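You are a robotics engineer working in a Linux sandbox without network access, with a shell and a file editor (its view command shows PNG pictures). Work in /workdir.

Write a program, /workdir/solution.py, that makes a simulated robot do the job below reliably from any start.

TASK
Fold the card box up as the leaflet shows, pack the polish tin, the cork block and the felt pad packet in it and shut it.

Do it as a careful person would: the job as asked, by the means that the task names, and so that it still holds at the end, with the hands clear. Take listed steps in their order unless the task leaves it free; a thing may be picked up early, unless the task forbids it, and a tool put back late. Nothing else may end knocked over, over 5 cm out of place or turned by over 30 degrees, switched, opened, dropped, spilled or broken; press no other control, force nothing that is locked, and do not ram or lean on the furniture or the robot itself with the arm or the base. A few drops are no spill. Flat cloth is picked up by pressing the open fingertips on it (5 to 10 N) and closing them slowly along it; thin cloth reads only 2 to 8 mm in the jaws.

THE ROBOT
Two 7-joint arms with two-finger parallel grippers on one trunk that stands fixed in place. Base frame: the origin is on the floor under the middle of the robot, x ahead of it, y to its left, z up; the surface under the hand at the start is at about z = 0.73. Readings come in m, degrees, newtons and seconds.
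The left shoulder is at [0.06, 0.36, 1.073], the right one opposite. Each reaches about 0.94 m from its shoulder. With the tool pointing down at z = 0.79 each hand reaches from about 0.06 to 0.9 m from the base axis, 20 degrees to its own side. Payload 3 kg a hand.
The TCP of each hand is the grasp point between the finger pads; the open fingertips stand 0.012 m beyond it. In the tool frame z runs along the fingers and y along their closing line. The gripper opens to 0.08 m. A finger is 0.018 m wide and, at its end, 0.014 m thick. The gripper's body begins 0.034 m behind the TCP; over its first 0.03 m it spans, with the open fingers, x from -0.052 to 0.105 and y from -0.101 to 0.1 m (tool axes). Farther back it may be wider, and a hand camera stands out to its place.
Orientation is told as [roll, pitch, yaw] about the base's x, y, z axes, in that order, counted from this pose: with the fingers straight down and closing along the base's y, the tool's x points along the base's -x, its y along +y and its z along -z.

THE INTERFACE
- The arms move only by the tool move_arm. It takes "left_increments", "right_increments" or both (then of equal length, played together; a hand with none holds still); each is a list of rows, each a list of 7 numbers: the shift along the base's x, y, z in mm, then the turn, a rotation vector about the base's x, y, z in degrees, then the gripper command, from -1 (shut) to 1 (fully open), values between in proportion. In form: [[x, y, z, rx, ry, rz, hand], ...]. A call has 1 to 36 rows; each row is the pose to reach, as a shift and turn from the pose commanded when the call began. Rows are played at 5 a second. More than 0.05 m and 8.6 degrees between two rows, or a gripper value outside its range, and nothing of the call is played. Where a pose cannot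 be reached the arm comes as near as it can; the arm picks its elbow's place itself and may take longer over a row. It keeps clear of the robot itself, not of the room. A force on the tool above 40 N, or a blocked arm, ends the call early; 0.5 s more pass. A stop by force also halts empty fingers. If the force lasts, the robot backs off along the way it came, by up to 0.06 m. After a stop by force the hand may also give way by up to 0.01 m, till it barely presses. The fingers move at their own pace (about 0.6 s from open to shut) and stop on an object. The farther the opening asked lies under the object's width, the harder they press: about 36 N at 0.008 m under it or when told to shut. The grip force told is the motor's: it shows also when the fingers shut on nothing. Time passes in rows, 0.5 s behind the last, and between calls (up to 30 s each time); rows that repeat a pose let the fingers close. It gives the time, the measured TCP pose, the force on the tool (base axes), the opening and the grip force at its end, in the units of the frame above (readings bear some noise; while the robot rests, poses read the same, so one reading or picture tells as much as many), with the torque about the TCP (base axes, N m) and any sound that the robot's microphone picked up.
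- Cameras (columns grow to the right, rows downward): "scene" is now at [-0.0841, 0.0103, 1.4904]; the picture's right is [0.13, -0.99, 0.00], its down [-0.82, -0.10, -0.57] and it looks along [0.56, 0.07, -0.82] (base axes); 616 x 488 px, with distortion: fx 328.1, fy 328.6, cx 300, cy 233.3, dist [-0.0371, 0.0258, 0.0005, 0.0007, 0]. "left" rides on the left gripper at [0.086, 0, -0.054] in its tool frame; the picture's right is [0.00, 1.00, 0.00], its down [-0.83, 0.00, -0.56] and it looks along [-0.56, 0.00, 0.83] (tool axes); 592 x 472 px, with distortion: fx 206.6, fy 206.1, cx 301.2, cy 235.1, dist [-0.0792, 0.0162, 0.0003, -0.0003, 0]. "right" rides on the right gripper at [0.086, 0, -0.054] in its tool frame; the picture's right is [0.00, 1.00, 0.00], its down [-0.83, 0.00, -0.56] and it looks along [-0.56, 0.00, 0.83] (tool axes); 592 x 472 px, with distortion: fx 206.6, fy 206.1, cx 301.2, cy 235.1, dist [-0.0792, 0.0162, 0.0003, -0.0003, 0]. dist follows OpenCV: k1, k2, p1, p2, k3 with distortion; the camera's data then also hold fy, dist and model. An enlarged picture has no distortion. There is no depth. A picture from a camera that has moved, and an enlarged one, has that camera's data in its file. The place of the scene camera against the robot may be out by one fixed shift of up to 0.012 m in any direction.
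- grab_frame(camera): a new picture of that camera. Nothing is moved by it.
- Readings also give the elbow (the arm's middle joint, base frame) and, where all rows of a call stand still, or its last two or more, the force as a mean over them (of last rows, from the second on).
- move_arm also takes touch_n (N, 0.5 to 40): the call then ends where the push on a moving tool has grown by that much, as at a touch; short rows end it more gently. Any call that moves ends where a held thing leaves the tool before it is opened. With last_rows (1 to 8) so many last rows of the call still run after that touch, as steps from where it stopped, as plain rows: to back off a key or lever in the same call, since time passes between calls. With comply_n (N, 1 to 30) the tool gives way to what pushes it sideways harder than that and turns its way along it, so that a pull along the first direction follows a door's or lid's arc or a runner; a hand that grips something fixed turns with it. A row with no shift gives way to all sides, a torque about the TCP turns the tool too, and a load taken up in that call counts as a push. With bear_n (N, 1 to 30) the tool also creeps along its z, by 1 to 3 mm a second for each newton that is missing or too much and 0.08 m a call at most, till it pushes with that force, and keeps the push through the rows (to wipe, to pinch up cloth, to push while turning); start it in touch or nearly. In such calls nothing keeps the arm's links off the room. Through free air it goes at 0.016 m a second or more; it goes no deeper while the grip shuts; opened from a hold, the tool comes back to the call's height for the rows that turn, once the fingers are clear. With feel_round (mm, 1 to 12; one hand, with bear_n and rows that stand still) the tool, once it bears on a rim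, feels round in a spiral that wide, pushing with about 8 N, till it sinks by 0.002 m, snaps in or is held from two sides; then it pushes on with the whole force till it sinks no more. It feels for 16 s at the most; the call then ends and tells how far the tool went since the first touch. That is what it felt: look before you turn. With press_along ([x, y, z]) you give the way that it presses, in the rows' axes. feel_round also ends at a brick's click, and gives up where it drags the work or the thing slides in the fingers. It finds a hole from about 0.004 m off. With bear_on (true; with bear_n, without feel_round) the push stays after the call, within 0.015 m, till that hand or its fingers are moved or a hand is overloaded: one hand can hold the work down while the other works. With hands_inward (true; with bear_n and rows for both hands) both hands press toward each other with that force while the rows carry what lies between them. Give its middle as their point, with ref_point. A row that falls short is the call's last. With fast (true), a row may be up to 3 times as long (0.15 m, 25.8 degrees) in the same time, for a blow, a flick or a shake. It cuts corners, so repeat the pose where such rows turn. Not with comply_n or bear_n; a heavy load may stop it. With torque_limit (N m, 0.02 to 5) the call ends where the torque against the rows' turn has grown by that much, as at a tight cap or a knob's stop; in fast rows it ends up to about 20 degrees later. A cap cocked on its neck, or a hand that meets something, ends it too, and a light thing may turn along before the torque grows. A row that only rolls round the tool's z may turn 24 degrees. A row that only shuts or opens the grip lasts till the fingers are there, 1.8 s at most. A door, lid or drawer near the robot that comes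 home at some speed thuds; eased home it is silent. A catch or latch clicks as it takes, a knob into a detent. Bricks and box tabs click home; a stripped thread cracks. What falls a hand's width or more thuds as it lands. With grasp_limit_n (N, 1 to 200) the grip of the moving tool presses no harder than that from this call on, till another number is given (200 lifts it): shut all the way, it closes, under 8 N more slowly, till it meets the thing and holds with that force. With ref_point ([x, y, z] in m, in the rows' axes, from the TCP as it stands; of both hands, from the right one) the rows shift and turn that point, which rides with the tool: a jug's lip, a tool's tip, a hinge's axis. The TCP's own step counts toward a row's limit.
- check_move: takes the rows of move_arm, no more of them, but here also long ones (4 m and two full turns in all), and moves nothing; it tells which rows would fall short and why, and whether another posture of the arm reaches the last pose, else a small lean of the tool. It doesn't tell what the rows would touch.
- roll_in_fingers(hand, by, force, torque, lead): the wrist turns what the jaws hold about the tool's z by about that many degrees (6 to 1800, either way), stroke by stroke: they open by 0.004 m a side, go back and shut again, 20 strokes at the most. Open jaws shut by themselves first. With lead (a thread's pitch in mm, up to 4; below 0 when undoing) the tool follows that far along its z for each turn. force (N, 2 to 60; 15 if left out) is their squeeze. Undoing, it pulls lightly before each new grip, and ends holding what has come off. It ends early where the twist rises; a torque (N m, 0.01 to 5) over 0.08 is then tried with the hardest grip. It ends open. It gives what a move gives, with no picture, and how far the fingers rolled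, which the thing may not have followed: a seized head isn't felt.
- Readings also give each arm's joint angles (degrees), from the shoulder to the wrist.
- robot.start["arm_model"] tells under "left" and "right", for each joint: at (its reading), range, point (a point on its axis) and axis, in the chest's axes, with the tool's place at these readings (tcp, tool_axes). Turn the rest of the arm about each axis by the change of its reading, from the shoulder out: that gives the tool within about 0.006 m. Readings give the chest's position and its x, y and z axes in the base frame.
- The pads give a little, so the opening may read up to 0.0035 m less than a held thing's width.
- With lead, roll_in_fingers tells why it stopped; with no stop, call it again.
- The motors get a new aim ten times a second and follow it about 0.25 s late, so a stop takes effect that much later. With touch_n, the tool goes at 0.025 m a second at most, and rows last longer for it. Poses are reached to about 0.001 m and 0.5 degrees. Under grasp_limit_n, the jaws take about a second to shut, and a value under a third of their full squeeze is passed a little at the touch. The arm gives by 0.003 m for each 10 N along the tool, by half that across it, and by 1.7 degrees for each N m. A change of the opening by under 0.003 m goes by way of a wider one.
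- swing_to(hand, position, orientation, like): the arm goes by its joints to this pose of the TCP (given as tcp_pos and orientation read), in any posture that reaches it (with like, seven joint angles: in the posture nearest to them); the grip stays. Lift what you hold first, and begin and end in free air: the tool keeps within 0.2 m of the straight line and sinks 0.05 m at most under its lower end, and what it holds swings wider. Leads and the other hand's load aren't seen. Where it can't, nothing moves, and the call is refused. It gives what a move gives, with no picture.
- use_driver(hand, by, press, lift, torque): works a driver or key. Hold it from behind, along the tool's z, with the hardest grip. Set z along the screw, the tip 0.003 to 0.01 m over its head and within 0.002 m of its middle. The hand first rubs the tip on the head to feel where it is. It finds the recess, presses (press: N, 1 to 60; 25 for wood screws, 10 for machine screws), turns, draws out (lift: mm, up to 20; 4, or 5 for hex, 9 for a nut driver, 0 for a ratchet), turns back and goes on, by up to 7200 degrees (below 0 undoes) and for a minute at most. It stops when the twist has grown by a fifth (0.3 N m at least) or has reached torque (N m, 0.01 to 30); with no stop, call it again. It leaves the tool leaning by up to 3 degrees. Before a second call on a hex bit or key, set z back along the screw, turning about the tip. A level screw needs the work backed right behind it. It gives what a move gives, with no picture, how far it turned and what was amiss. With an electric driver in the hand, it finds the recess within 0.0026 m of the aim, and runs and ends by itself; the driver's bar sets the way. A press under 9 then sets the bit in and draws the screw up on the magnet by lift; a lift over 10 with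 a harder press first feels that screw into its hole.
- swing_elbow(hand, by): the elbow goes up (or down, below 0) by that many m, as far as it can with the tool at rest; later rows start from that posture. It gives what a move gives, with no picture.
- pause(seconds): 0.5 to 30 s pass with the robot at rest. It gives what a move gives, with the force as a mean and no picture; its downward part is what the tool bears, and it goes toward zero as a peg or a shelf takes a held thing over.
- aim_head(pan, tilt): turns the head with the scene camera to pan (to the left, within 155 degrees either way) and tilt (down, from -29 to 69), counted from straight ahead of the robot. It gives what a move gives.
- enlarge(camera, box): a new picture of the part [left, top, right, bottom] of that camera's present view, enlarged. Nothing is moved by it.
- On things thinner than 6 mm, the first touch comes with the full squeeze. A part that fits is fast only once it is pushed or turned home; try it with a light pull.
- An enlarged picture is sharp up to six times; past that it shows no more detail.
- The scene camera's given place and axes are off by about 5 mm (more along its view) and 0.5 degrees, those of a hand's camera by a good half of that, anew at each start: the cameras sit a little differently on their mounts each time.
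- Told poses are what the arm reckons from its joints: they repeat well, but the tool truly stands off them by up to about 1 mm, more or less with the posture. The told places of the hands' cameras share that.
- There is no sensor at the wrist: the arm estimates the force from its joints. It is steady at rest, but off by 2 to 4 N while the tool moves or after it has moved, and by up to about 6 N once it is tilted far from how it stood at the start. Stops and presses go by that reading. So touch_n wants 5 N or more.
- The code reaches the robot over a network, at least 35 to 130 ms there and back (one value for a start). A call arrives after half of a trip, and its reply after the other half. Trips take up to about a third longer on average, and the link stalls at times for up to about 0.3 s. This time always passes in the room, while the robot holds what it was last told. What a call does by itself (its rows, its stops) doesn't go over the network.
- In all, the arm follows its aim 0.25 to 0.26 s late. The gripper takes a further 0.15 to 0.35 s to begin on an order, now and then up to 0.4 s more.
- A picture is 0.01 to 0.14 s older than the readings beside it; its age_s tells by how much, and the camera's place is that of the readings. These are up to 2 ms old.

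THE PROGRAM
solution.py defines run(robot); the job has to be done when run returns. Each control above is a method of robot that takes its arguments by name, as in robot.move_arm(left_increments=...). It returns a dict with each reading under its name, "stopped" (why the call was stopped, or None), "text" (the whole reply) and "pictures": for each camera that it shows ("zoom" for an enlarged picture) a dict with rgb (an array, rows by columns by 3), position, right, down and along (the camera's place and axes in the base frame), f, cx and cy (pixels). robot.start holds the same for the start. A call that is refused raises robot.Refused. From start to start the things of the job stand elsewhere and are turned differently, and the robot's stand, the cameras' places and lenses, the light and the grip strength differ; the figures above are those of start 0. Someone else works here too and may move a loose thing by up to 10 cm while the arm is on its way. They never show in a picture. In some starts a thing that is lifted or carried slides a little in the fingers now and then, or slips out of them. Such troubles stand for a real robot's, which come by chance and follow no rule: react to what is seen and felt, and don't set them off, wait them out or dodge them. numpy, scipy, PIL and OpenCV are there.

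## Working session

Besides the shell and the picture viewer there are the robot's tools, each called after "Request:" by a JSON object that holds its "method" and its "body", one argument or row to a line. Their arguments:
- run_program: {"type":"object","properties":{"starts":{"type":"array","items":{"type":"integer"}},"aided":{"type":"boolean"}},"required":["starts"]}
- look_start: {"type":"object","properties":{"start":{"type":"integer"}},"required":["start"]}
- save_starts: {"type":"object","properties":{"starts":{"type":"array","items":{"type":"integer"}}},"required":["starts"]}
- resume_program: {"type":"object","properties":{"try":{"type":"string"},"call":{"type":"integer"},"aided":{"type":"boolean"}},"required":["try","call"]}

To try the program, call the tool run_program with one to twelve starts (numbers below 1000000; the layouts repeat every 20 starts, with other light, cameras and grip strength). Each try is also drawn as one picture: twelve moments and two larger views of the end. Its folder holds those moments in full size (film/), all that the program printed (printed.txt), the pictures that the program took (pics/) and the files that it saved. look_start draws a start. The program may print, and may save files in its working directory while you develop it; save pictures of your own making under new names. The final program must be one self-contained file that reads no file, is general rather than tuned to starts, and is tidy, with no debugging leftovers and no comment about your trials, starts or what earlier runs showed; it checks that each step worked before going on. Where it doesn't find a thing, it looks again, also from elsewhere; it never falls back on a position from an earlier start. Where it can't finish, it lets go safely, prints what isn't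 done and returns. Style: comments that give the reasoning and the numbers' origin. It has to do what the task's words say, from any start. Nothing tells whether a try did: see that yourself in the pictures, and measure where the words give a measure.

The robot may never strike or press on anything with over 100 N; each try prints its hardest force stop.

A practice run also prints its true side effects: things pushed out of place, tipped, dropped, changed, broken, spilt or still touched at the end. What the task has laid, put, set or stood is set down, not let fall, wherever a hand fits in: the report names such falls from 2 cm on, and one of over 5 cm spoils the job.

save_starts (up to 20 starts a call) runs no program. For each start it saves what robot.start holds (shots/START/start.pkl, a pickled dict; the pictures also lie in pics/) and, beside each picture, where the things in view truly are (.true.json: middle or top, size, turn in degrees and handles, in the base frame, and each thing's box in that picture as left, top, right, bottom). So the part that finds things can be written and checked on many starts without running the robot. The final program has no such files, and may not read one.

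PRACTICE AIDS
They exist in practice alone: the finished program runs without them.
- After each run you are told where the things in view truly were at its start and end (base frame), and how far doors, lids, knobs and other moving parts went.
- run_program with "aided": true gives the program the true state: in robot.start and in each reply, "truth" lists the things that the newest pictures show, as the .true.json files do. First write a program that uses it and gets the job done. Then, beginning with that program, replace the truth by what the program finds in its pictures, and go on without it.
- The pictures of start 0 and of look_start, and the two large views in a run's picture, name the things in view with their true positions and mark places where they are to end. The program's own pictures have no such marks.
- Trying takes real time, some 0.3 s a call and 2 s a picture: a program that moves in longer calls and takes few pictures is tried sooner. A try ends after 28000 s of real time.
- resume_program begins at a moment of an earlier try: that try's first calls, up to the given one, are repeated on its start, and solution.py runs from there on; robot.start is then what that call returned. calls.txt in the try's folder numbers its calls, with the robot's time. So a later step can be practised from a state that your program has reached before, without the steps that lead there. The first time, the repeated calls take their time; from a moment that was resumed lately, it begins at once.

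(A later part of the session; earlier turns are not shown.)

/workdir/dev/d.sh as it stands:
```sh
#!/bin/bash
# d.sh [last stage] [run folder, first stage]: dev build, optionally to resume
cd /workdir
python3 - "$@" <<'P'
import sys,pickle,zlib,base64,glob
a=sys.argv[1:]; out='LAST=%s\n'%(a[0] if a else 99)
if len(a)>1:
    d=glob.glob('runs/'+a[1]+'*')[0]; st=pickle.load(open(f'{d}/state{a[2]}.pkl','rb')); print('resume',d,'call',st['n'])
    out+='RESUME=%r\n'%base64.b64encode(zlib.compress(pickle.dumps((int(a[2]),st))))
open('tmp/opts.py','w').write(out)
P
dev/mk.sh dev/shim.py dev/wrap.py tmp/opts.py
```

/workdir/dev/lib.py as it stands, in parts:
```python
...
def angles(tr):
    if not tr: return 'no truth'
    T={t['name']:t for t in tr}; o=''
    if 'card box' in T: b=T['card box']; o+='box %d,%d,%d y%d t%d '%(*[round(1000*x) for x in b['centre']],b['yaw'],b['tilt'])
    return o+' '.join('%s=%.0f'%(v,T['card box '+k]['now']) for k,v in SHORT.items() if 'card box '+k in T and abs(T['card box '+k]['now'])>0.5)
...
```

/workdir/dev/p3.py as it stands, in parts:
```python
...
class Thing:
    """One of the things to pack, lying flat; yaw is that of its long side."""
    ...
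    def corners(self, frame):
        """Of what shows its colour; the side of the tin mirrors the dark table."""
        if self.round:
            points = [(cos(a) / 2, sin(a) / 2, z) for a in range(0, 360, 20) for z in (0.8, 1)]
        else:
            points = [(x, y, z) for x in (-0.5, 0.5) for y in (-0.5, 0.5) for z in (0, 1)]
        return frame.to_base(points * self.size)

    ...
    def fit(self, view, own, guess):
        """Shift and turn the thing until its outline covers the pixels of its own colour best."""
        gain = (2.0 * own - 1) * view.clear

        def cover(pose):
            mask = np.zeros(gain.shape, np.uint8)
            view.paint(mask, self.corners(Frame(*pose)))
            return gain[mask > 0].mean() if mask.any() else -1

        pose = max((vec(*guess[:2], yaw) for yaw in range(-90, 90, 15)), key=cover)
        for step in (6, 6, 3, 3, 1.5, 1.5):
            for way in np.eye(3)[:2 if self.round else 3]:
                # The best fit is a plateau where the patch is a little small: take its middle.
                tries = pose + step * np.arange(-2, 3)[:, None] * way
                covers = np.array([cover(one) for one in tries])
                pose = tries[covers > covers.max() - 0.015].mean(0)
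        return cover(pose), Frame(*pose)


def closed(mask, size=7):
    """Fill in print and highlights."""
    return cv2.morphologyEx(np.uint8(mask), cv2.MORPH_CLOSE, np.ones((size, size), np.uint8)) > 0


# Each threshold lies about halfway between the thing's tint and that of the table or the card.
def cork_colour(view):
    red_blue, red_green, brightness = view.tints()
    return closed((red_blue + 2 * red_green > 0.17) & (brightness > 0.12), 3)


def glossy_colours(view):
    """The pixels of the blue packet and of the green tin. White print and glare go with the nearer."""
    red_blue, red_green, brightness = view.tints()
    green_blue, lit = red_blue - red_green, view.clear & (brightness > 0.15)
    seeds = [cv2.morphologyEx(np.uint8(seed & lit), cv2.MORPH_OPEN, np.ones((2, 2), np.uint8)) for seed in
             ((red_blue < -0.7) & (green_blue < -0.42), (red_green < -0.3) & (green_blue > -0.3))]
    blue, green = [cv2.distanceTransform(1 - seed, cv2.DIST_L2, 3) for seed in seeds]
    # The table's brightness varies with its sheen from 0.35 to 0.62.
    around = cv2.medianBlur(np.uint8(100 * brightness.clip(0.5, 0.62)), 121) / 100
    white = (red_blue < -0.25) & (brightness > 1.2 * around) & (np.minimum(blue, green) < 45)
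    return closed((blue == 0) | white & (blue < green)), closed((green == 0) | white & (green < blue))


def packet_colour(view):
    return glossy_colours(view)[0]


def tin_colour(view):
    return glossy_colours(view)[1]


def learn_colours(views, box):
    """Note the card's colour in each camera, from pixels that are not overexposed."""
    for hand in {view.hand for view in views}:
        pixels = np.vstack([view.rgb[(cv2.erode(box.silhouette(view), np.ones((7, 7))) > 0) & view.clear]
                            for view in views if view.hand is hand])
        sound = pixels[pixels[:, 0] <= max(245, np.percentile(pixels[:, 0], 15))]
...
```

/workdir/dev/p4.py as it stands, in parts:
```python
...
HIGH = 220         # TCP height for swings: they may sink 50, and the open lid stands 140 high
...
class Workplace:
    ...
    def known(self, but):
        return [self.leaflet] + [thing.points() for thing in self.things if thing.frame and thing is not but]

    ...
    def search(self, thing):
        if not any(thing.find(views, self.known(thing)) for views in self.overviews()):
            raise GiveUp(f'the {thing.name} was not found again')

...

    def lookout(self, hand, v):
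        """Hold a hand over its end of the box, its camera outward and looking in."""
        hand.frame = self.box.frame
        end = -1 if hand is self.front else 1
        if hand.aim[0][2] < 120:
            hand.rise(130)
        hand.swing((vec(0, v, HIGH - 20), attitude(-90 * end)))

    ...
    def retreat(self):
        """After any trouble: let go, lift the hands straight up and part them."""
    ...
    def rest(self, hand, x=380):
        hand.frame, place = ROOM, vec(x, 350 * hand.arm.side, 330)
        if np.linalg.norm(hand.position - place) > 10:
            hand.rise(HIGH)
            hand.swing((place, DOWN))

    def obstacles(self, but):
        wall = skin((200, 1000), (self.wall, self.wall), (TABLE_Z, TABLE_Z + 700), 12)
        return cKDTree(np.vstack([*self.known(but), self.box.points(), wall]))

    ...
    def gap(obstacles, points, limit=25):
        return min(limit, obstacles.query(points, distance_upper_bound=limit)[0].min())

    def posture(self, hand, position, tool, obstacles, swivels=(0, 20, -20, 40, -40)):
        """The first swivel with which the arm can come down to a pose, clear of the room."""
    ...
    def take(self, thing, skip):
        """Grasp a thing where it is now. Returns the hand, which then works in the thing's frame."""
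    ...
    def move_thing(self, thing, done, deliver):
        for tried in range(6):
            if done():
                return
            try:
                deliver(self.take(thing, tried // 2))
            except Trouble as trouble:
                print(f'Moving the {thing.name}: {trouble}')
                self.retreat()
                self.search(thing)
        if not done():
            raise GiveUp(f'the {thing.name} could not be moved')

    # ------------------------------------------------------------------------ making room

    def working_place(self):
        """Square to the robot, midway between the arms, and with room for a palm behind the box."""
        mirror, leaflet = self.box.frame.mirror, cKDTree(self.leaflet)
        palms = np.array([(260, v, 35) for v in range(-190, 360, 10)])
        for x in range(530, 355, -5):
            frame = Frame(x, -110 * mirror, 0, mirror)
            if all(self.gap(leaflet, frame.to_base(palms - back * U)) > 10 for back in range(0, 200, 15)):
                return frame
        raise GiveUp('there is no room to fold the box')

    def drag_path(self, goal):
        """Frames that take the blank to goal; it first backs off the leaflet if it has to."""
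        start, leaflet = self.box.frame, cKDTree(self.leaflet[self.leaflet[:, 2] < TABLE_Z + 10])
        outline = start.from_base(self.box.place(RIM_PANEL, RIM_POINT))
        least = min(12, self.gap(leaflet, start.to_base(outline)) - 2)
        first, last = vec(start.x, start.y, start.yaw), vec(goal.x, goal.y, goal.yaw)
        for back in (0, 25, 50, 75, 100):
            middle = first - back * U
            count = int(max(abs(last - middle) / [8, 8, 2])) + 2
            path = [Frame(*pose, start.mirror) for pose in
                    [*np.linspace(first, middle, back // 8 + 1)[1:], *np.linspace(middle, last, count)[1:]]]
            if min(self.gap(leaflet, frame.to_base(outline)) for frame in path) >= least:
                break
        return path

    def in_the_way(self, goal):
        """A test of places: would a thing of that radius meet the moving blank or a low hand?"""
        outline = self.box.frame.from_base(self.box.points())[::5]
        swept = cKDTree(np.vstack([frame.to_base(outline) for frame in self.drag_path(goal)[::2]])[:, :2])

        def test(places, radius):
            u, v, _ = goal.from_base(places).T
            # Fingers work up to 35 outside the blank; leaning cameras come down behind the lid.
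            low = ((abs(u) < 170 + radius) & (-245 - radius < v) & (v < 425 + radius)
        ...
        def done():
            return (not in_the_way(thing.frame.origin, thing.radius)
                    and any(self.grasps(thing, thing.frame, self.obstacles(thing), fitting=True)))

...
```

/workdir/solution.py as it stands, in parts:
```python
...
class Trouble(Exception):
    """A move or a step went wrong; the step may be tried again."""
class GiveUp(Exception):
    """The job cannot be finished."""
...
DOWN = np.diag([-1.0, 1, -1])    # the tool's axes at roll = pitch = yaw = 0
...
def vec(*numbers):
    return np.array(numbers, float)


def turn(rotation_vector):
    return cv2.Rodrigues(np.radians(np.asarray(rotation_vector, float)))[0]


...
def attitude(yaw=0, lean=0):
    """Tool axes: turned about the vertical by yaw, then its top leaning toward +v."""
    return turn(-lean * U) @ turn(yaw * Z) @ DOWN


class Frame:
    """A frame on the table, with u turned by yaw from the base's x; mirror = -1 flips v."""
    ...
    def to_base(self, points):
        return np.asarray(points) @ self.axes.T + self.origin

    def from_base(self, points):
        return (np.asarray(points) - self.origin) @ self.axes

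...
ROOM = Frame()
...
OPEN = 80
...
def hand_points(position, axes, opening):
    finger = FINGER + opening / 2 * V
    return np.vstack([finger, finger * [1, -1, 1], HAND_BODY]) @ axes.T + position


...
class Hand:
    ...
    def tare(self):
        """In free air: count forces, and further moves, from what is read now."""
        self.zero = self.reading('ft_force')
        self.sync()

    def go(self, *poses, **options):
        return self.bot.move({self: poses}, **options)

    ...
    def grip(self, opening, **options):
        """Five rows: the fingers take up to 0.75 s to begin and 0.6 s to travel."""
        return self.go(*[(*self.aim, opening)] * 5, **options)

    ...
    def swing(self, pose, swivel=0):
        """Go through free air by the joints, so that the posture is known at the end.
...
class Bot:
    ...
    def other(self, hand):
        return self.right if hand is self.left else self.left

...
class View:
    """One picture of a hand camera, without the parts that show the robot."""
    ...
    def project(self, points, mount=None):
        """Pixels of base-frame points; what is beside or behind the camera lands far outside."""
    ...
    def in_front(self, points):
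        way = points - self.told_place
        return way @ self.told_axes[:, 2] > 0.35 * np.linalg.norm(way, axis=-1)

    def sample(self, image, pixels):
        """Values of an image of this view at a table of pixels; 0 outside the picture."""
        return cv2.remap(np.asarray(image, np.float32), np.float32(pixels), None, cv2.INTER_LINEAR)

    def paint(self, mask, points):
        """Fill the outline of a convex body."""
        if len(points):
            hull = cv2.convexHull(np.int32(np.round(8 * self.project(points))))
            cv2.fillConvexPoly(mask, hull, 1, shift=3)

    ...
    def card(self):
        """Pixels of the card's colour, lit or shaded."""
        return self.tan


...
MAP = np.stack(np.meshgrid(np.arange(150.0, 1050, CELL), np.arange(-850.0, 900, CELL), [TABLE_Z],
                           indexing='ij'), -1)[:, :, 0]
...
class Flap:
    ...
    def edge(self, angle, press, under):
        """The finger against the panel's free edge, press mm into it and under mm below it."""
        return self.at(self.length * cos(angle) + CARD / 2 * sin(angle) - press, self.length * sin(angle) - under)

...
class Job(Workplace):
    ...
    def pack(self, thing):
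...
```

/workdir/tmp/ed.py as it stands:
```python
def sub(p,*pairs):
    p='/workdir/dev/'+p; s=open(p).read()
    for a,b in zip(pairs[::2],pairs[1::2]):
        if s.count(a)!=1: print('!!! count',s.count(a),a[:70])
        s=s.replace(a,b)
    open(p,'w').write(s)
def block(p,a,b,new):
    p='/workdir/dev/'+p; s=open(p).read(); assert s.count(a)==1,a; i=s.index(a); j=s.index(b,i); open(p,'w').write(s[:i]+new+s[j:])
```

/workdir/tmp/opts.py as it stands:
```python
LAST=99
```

```bash
cd /workdir && python3 - <<'P'
import sys; sys.path.insert(0,'tmp')
from ed import *
sub('p4.py',"""            frame = Frame(x, -110 * mirror, 0, mirror)
""","""            frame = Frame(x, -110 * mirror - max(0, 590 - self.wall), 0, mirror)    # the left arm needs 580
""","""    def lookout(self, hand, v):""","""    def lookout(self, hand, v, u=0):""","hand.swing((vec(0, v, HIGH - 20)","hand.swing((vec(u, v, HIGH - 20)",
"""                self.retreat()
                self.search(thing)
        if not done():
            raise GiveUp(f'the {thing.name} could not be moved')
""",'''                self.retreat()
                self.recover(thing)
        if not done():
            raise GiveUp(f'the {thing.name} could not be moved')

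    def recover(self, thing):
        """Find a thing again. If it has fallen on the tray's rim, it may have come to rest on its edge."""
        for _ in range(3 if self.box.angles['front wall'] > 60 and not thing.set_down else 0):
            try:
                views = []
                for u in (200, -140):
                    self.lookout(self.back, 210, u)
                    self.lookout(self.front, -130, u)
                    views += [View(hand) for hand in self.bot.hands]
                pose = thing.find_tipped(views, self.known(thing), self.box.frame.origin)
                if pose is not None:
                    self.lay_flat(thing, pose)
                break
            except Trouble as trouble:
                print(f'Laying the {thing.name} flat: {trouble}')
                self.retreat()
        self.search(thing)

    def lay_flat(self, thing, pose):
        """Take a tipped thing by its flanks back to where it came from, and there turn it face up."""
        obstacles, (x, y, heading, tilt, spin) = self.obstacles(thing), pose
        middle, width = thing.tipped(pose).to_base(thing.size[2] / 2 * Z), thing.size[int(spin == 0)]
        opening, home = min(OPEN, width + 18), thing.frame.origin + 26 * Z

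        def tool(yaw, lean, flip):
            """Leaning toward the side that the thing faces."""
            return turn(yaw * Z) @ turn(lean * V) @ turn(flip * Z) @ DOWN

        def swivel(hand, position, axes):
            clear = self.gap(obstacles, hand_points(position, axes, opening)) > 2.5
            return self.posture(hand, position, axes, obstacles) if clear else None

        # Under 67 degrees each of the things falls on its broad side by itself.
        hands = sorted(self.bot.hands, key=lambda one: -one.arm.side * home[1])
        for hand, lean, rise, flip in itertools.product(hands, (20, 0, 40), (0, 8, 14), (0, 180)):
            position, start = middle + rise * Z, tool(heading, lean, flip)
            ends = (tool(heading + change, max(-38, lean - tilt), flip) for change in (0, 45, -45, 90, -90))
            elbow = swivel(hand, position, start)
            end = elbow is not None and next(([one] for one in ends if swivel(hand, home, one) is not None), None)
            if end:
                break
        else:
            raise Trouble('there is no room for the fingers')
        self.rest(self.bot.other(hand))
        hand.frame, position, home = ROOM, position - ROOM.origin, home - ROOM.origin
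        hand.swing((position + 160 * Z, start), elbow)
        hand.go((position + 100 * Z, start, opening), *[(position - 55 * start[:, 2], start)] * 3)
        hand.tare()
        if hand.go((position, start), step=5, touch_n=8):
            hand.grip(0)
        if not -7 < hand.width - width < 7:
            raise Trouble('it was not grasped')
        hand.go((position + 70 * Z, start), (home + 80 * Z, end[0]), (home + 30 * Z, end[0]), carry=True)
        hand.tare()
        hand.go((home - 8 * Z, end[0]), carry=True, step=4, touch_n=6)
        hand.grip(OPEN)
        hand.rise(130)
''')
sub('p3.py',"""        return cover(pose), Frame(*pose)
""",'''        return cover(pose), Frame(*pose)

    def tipped(self, pose):
        """Its frame when its top faces toward heading by tilt; spin tells which edge it stands on."""
        x, y, heading, tilt, spin = pose
        frame = Frame(x, y)
        frame.axes = turn(heading * Z) @ turn(tilt * V) @ turn(spin * Z)
        height = abs(frame.axes[2]) @ self.size / 2
        frame.origin = frame.origin + height * Z - frame.axes[:, 2] * self.size[2] / 2
        return frame

    def find_tipped(self, views, known, near):
        """The pose in which its outline fits all views best, or None if it lies flat or is not there."""
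        gains, votes = [], 0
        for view in views:
            taken = np.uint8(~view.clear)
            for points in known:
                view.paint(taken, points[view.in_front(points)])
            own = self.colour(view) & (taken == 0)
            # Card counts little against a pose: a wall may hide a part of the thing.
            gains.append(np.where(own, 1, np.where(view.card(), -0.4, -1)) * (taken == 0))
            votes += cv2.blur(view.sample(own, view.project(MAP + 22 * Z)), (7, 7))
        votes *= np.linalg.norm(MAP - near, axis=2) < 200

        def cover(pose):
            frame, total = self.tipped(pose), 0
            for view, gain in zip(views, gains):
                if not self.round or frame.from_base(view.told_place)[2] > self.size[2]:
                    mask = np.zeros(gain.shape, np.uint8)
                    view.paint(mask, self.corners(frame))
                    total += gain[mask > 0].sum()
            return total

        def refined(pose):
            for step in (8, 8, 4, 4, 2, 2):
                for way in np.diag([1, 1, 2, 2, 0])[:4]:
                    pose = max(pose + step * np.arange(-1, 2)[:, None] * way, key=cover)
            return pose

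        place = MAP.reshape(-1, 3)[votes.argmax(), :2]
        best = max((refined(max((vec(*place, heading + side, tilt, spin) for heading in range(0, 90, 22)), key=cover))
                    for side in range(0, 360, 90) for tilt in (10, 70) for spin in (0, 90)[:2 - self.round]), key=cover)
        if best[3] < 0:
            best[2:4] = best[2] + 180, -best[3]
        return best if votes.max() > 0.5 and cover(best) > 300 and best[3] > 22 else None
''')
P
cat > tmp/hook.py <<'P'

def HOOK(job,robot):
    thing=job.things[K]
    for t in job.things[:K]: pass
    ft=Thing.find_tipped
    def ft2(s,*a):
        p=ft(s,*a); robot.log.write('   TIPPED %s\n'%p); return p
    Thing.find_tipped=ft2
    if DROP is not None:
        hand=job.take(thing,0); hand.frame=job.box.frame; p,tool=hand.aim
        hand.go((vec(*p[:2],85),tool),(vec(*DROP[:2],85),attitude(DROP[2])),carry=True); hand.grip(OPEN)
    thing.set_down=False
    job.retreat(); job.recover(thing)
    job.pack(thing); print('packed')
P
dev/d.sh 12 044_start27 11; cat tmp/hook.py >> solution.py; echo "K=2; DROP=None" >> solution.py; grep -n "^36[0-9] " runs/044_start27/calls.txt | cut -c1-80 | tail -4
```

```text
resume runs/044_start27 call 338
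366:366 633.6 s move_arm
367:367 637.0 s move_arm
368:368 638.0 s move_arm
369:369 639.2 s move_arm
```

Request:
{"method": "resume_program", "body": {
  "try": "044_start27",
  "call": 367,
  "aided": true
}}

```text
start 27: the program crashed; ended at 1187 s after 462 calls; force stops 0; side effects: care wax was dropped, not set down; polish tin was let fall 5 cm into its place; picture: runs/045_start27/film.png
truly, at the start (base frame, m): card box middle [0.607, -0.049, 0.731], turned 12.0 degrees; polish tin middle [0.553, -0.336, 0.74], turned 38.0 degrees; card box inside top [0.607, -0.047, 0.733], turned 12.0 degrees; cork block middle [0.62, -0.426, 0.739], turned 32.0 degrees; felt pad packet middle [0.653, 0.343, 0.74], turned -75.0 degrees; card box lid middle [0.561, 0.173, 0.731], turned to 0.0 degrees (shut 90.0, open 0.0); card box back wall middle [0.584, 0.064, 0.731], turned to -0.0 degrees (shut 90.0, open 0.0); card box left lid wing middle [0.462, 0.155, 0.731], turned to 0.0 degrees (shut 90.0, open 0.0); card box left back ear middle [0.476, 0.041, 0.731], turned to 0.0 degrees (shut 90.0, open 0.0); card box right lid wing middle [0.659, 0.196, 0.731], turned to 0.0 degrees (shut 90.0, open 0.0); card box left front ear middle [0.523, -0.186, 0.731], turned to -0.0 degrees (shut 90.0, open 0.0); card box lid flap middle [0.54, 0.276, 0.731], turned to 0.0 degrees (shut 90.0, open 0.0); card box right back ear middle [0.692, 0.086, 0.731], turned to 0.0 degrees (shut 90.0, open 0.0); card box inner wall middle [0.642, -0.216, 0.731], turned to 0.0 degrees (shut 90.0, open 0.0); card box wall top middle [0.636, -0.189, 0.731], turned to -0.0 degrees (shut 90.0, open 0.0); card box left side middle [0.499, -0.071, 0.731], turned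 to 0.0 degrees (shut 90.0, open 0.0)
truly, at the end (base frame, m): card box middle [0.495, -0.105, 0.731], turned 1.0 degrees; polish tin middle [0.602, -0.167, 0.757], turned 99.0 degrees; card box inside top [0.495, -0.103, 0.733], turned 1.0 degrees; cork block middle [0.462, -0.132, 0.742], turned 1.0 degrees; felt pad packet middle [0.465, -0.066, 0.743], turned 1.0 degrees; card box lid flap middle [0.492, 0.192, 0.828], turned to 74.5 degrees (shut 90.0, open 0.0); card box wall top middle [0.496, -0.193, 0.779], turned to 90.9 degrees (shut 90.0, open 0.0); card box right lid wing middle [0.572, 0.11, 0.798], turned to 98.4 degrees (shut 90.0, open 0.0); card box right front ear middle [0.554, -0.193, 0.756], turned to 89.6 degrees (shut 90.0, open 0.0); card box front wall middle [0.496, -0.197, 0.756], turned to 89.4 degrees (shut 90.0, open 0.0); card box inner wall middle [0.496, -0.19, 0.756], turned to 88.2 degrees (shut 90.0, open 0.0); card box lid middle [0.493, 0.113, 0.779], turned to -1.8 degrees (shut 90.0, open 0.0); card box left front ear middle [0.439, -0.194, 0.756], turned to 89.6 degrees (shut 90.0, open 0.0); card box left lid wing middle [0.414, 0.108, 0.798], turned to 98.1 degrees (shut 90.0, open 0.0); card box right side middle [0.582, -0.104, 0.756], turned to 89.3 degrees (shut 90.0, open 0.0); card box left side middle [0.409, -0.106, 0.756], turned to 89.9 degrees (shut 90.0, open 0.0)
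truly, parts that move: card box lid turns from 90 (shut) to 0 (open) degrees: 0 at the start, -1.8 to 11.9 on the way, -1.8 at the end; card box back wall turns from 90 (shut) to 0 (open) degrees: -0 at the start, -0.4 to 30.4 on the way, 21.9 at the end; card box left lid wing turns from 90 (shut) to 0 (open) degrees: 0 at the start, -0.1 to 168.9 on the way, 98.1 at the end; card box left back ear turns from 90 (shut) to 0 (open) degrees: 0 at the start, -64 to 158.4 on the way, 85.7 at the end; card box right lid wing turns from 90 (shut) to 0 (open) degrees: 0 at the start, 0 to 169.8 on the way, 98.4 at the end; card box left front ear turns from 90 (shut) to 0 (open) degrees: -0 at the start, -64.1 to 150.8 on the way, 89.6 at the end; card box lid flap turns from 90 (shut) to 0 (open) degrees: 0 at the start, 0 to 130.2 on the way, 74.5 at the end; card box right back ear turns from 90 (shut) to 0 (open) degrees: 0 at the start, -51.7 to 159.1 on the way, 91.8 at the end
Moving the polish tin: the polish tin was not grasped
Moving the polish tin: the polish tin was not grasped
Moving the polish tin: the polish tin was not grasped
Moving the polish tin: the polish tin was not grasped
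Moving the polish tin: the polish tin was not grasped
Moving the polish tin: the polish tin was not grasped
Traceback (most recent call last):
  File "solution.py", line 2011, in run
    if HOOK: return HOOK(job,robot)
                    ~~~~^^^^^^^^^^^
  File "solution.py", line 2036, in HOOK
    job.pack(thing); print('packed')
    ~~~~~~~~^^^^^^^
  File "solution.py", line 1868, in pack
    self.move_thing(thing, done, deliver)
    ~~~~~~~~~~~~~~~^^^^^^^^^^^^^^^^^^^^^^
  File "solution.py", line 1272, in move_thing
    raise GiveUp(f'the {thing.name} could not be moved')
<run_path>.GiveUp: the polish tin could not be moved
```

```bash
cd /workdir && cut -c1-140 $(ls -d runs/* | tail -1)/log.txt | grep -v "swin look\|grab\|over\|rest\|rise" | head -30
```

```text
   TIPPED None
362 swin take/pack R(414,-528,179.4) F 0,-1,1|0,0,3  
363  take/pack R(414,-528,99.6) F 0,0,0|-1,0,3  
375 swin take/pack R(414,-525,180.0) F 0,-1,1|0,-1,2  
376  take/pack R(414,-525,98.5) F -1,0,0|0,0,2  
396 swin take/pack R(407,-533,179.5) F -1,0,0|0,0,2  
397  take/pack R(408,-533,99.1) F 0,0,1|-1,0,2  
409 swin take/pack R(415,-524,179.3) F 2,-1,1|1,0,2  
410  take/pack R(415,-524,99.6) F 0,-1,0|-1,-1,2  
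   TIPPED None
442 swin take/pack R(415,-525,179.2) F 1,0,1|1,1,1  
443  take/pack R(416,-525,100.0) F 0,-1,1|-1,-1,3  
455 swin take/pack R(414,-526,179.6) F 1,1,-1|1,1,1  
456  take/pack R(414,-526,99.7) F 1,0,0|0,-1,2  
468 swin take/pack R(415,-525,179.0) F 0,-2,-1|1,0,0  
469  take/pack R(416,-524,100.0) F 0,0,0|-1,0,2  
481 swin take/pack R(414,-524,179.1) F 0,0,0|2,0,2  
482  take/pack R(414,-523,100.3) F -1,-1,0|0,-1,2  
   TIPPED None
514 swin take/pack R(414,-528,179.2) F 0,1,0|1,-1,2  
515  take/pack R(415,-528,100.5) F 0,0,1|0,0,2  
527 swin take/pack R(415,-526,179.9) F 1,0,1|0,0,2  
528  take/pack R(414,-525,98.9) F 0,0,0|0,-1,3  
540 swin take/pack R(413,-528,179.0) F -1,-2,0|0,0,2  
541  take/pack R(414,-528,100.0) F 0,-1,0|1,0,2  
553 swin take/pack R(414,-526,179.8) F 0,-1,0|1,0,3  
554  take/pack R(415,-526,99.4) F 0,0,1|0,-1,2  
   TIPPED None
586 swin take/pack R(413,-522,179.4) F 1,-1,0|2,1,2  
587  take/pack R(414,-522,99.1) F 0,-1,0|-1,0,2  
```

```bash
cd /workdir && ls && wc -l dev/p*.py && cat dev/mk.sh dev/d.sh && cat tmp/hook.py && ls runs/045_start27 | head -40
```

```text
__pycache__
dev
pics
runs
shots
solution.py
start0
tmp
  397 dev/p1.py
  353 dev/p2.py
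  205 dev/p3.py
  491 dev/p4.py
  506 dev/p5.py
 1952 total
#!/bin/bash
# mk.sh [extra files]: parts + extras -> solution.py
cd /workdir; cat dev/p[0-9].py "$@" > solution.py; python3 -m py_compile solution.py
#!/bin/bash
# d.sh [last stage] [run folder, first stage]: dev build, optionally to resume
cd /workdir
python3 - "$@" <<'P'
import sys,pickle,zlib,base64,glob
a=sys.argv[1:]; out='LAST=%s\n'%(a[0] if a else 99)
if len(a)>1:
    d=glob.glob('runs/'+a[1]+'*')[0]; st=pickle.load(open(f'{d}/state{a[2]}.pkl','rb')); print('resume',d,'call',st['n'])
    out+='RESUME=%r\n'%base64.b64encode(zlib.compress(pickle.dumps((int(a[2]),st))))
open('tmp/opts.py','w').write(out)
P
dev/mk.sh dev/shim.py dev/wrap.py tmp/opts.py

def HOOK(job,robot):
    thing=job.things[K]
    for t in job.things[:K]: pass
    ft=Thing.find_tipped
    def ft2(s,*a):
        p=ft(s,*a); robot.log.write('   TIPPED %s\n'%p); return p
    Thing.find_tipped=ft2
    if DROP is not None:
        hand=job.take(thing,0); hand.frame=job.box.frame; p,tool=hand.aim
        hand.go((vec(*p[:2],85),tool),(vec(*DROP[:2],85),attitude(DROP[2])),carry=True); hand.grip(OPEN)
    thing.set_down=False
    job.retreat(); job.recover(thing)
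    job.pack(thing); print('packed')
calls.txt
film
film.png
joints.txt
log.txt
pics
printed.txt
solution.py
v345.pkl
v346.pkl
v349.pkl
v350.pkl
v355.pkl
v356.pkl
v359.pkl
v360.pkl
v364.pkl
v368.pkl
v369.pkl
v372.pkl
v373.pkl
v377.pkl
v381.pkl
v382.pkl
v385.pkl
v386.pkl
v389.pkl
v390.pkl
v393.pkl
v394.pkl
v398.pkl
v402.pkl
v403.pkl
v406.pkl
v407.pkl
v411.pkl
v415.pkl
v416.pkl
v419.pkl
v420.pkl
```

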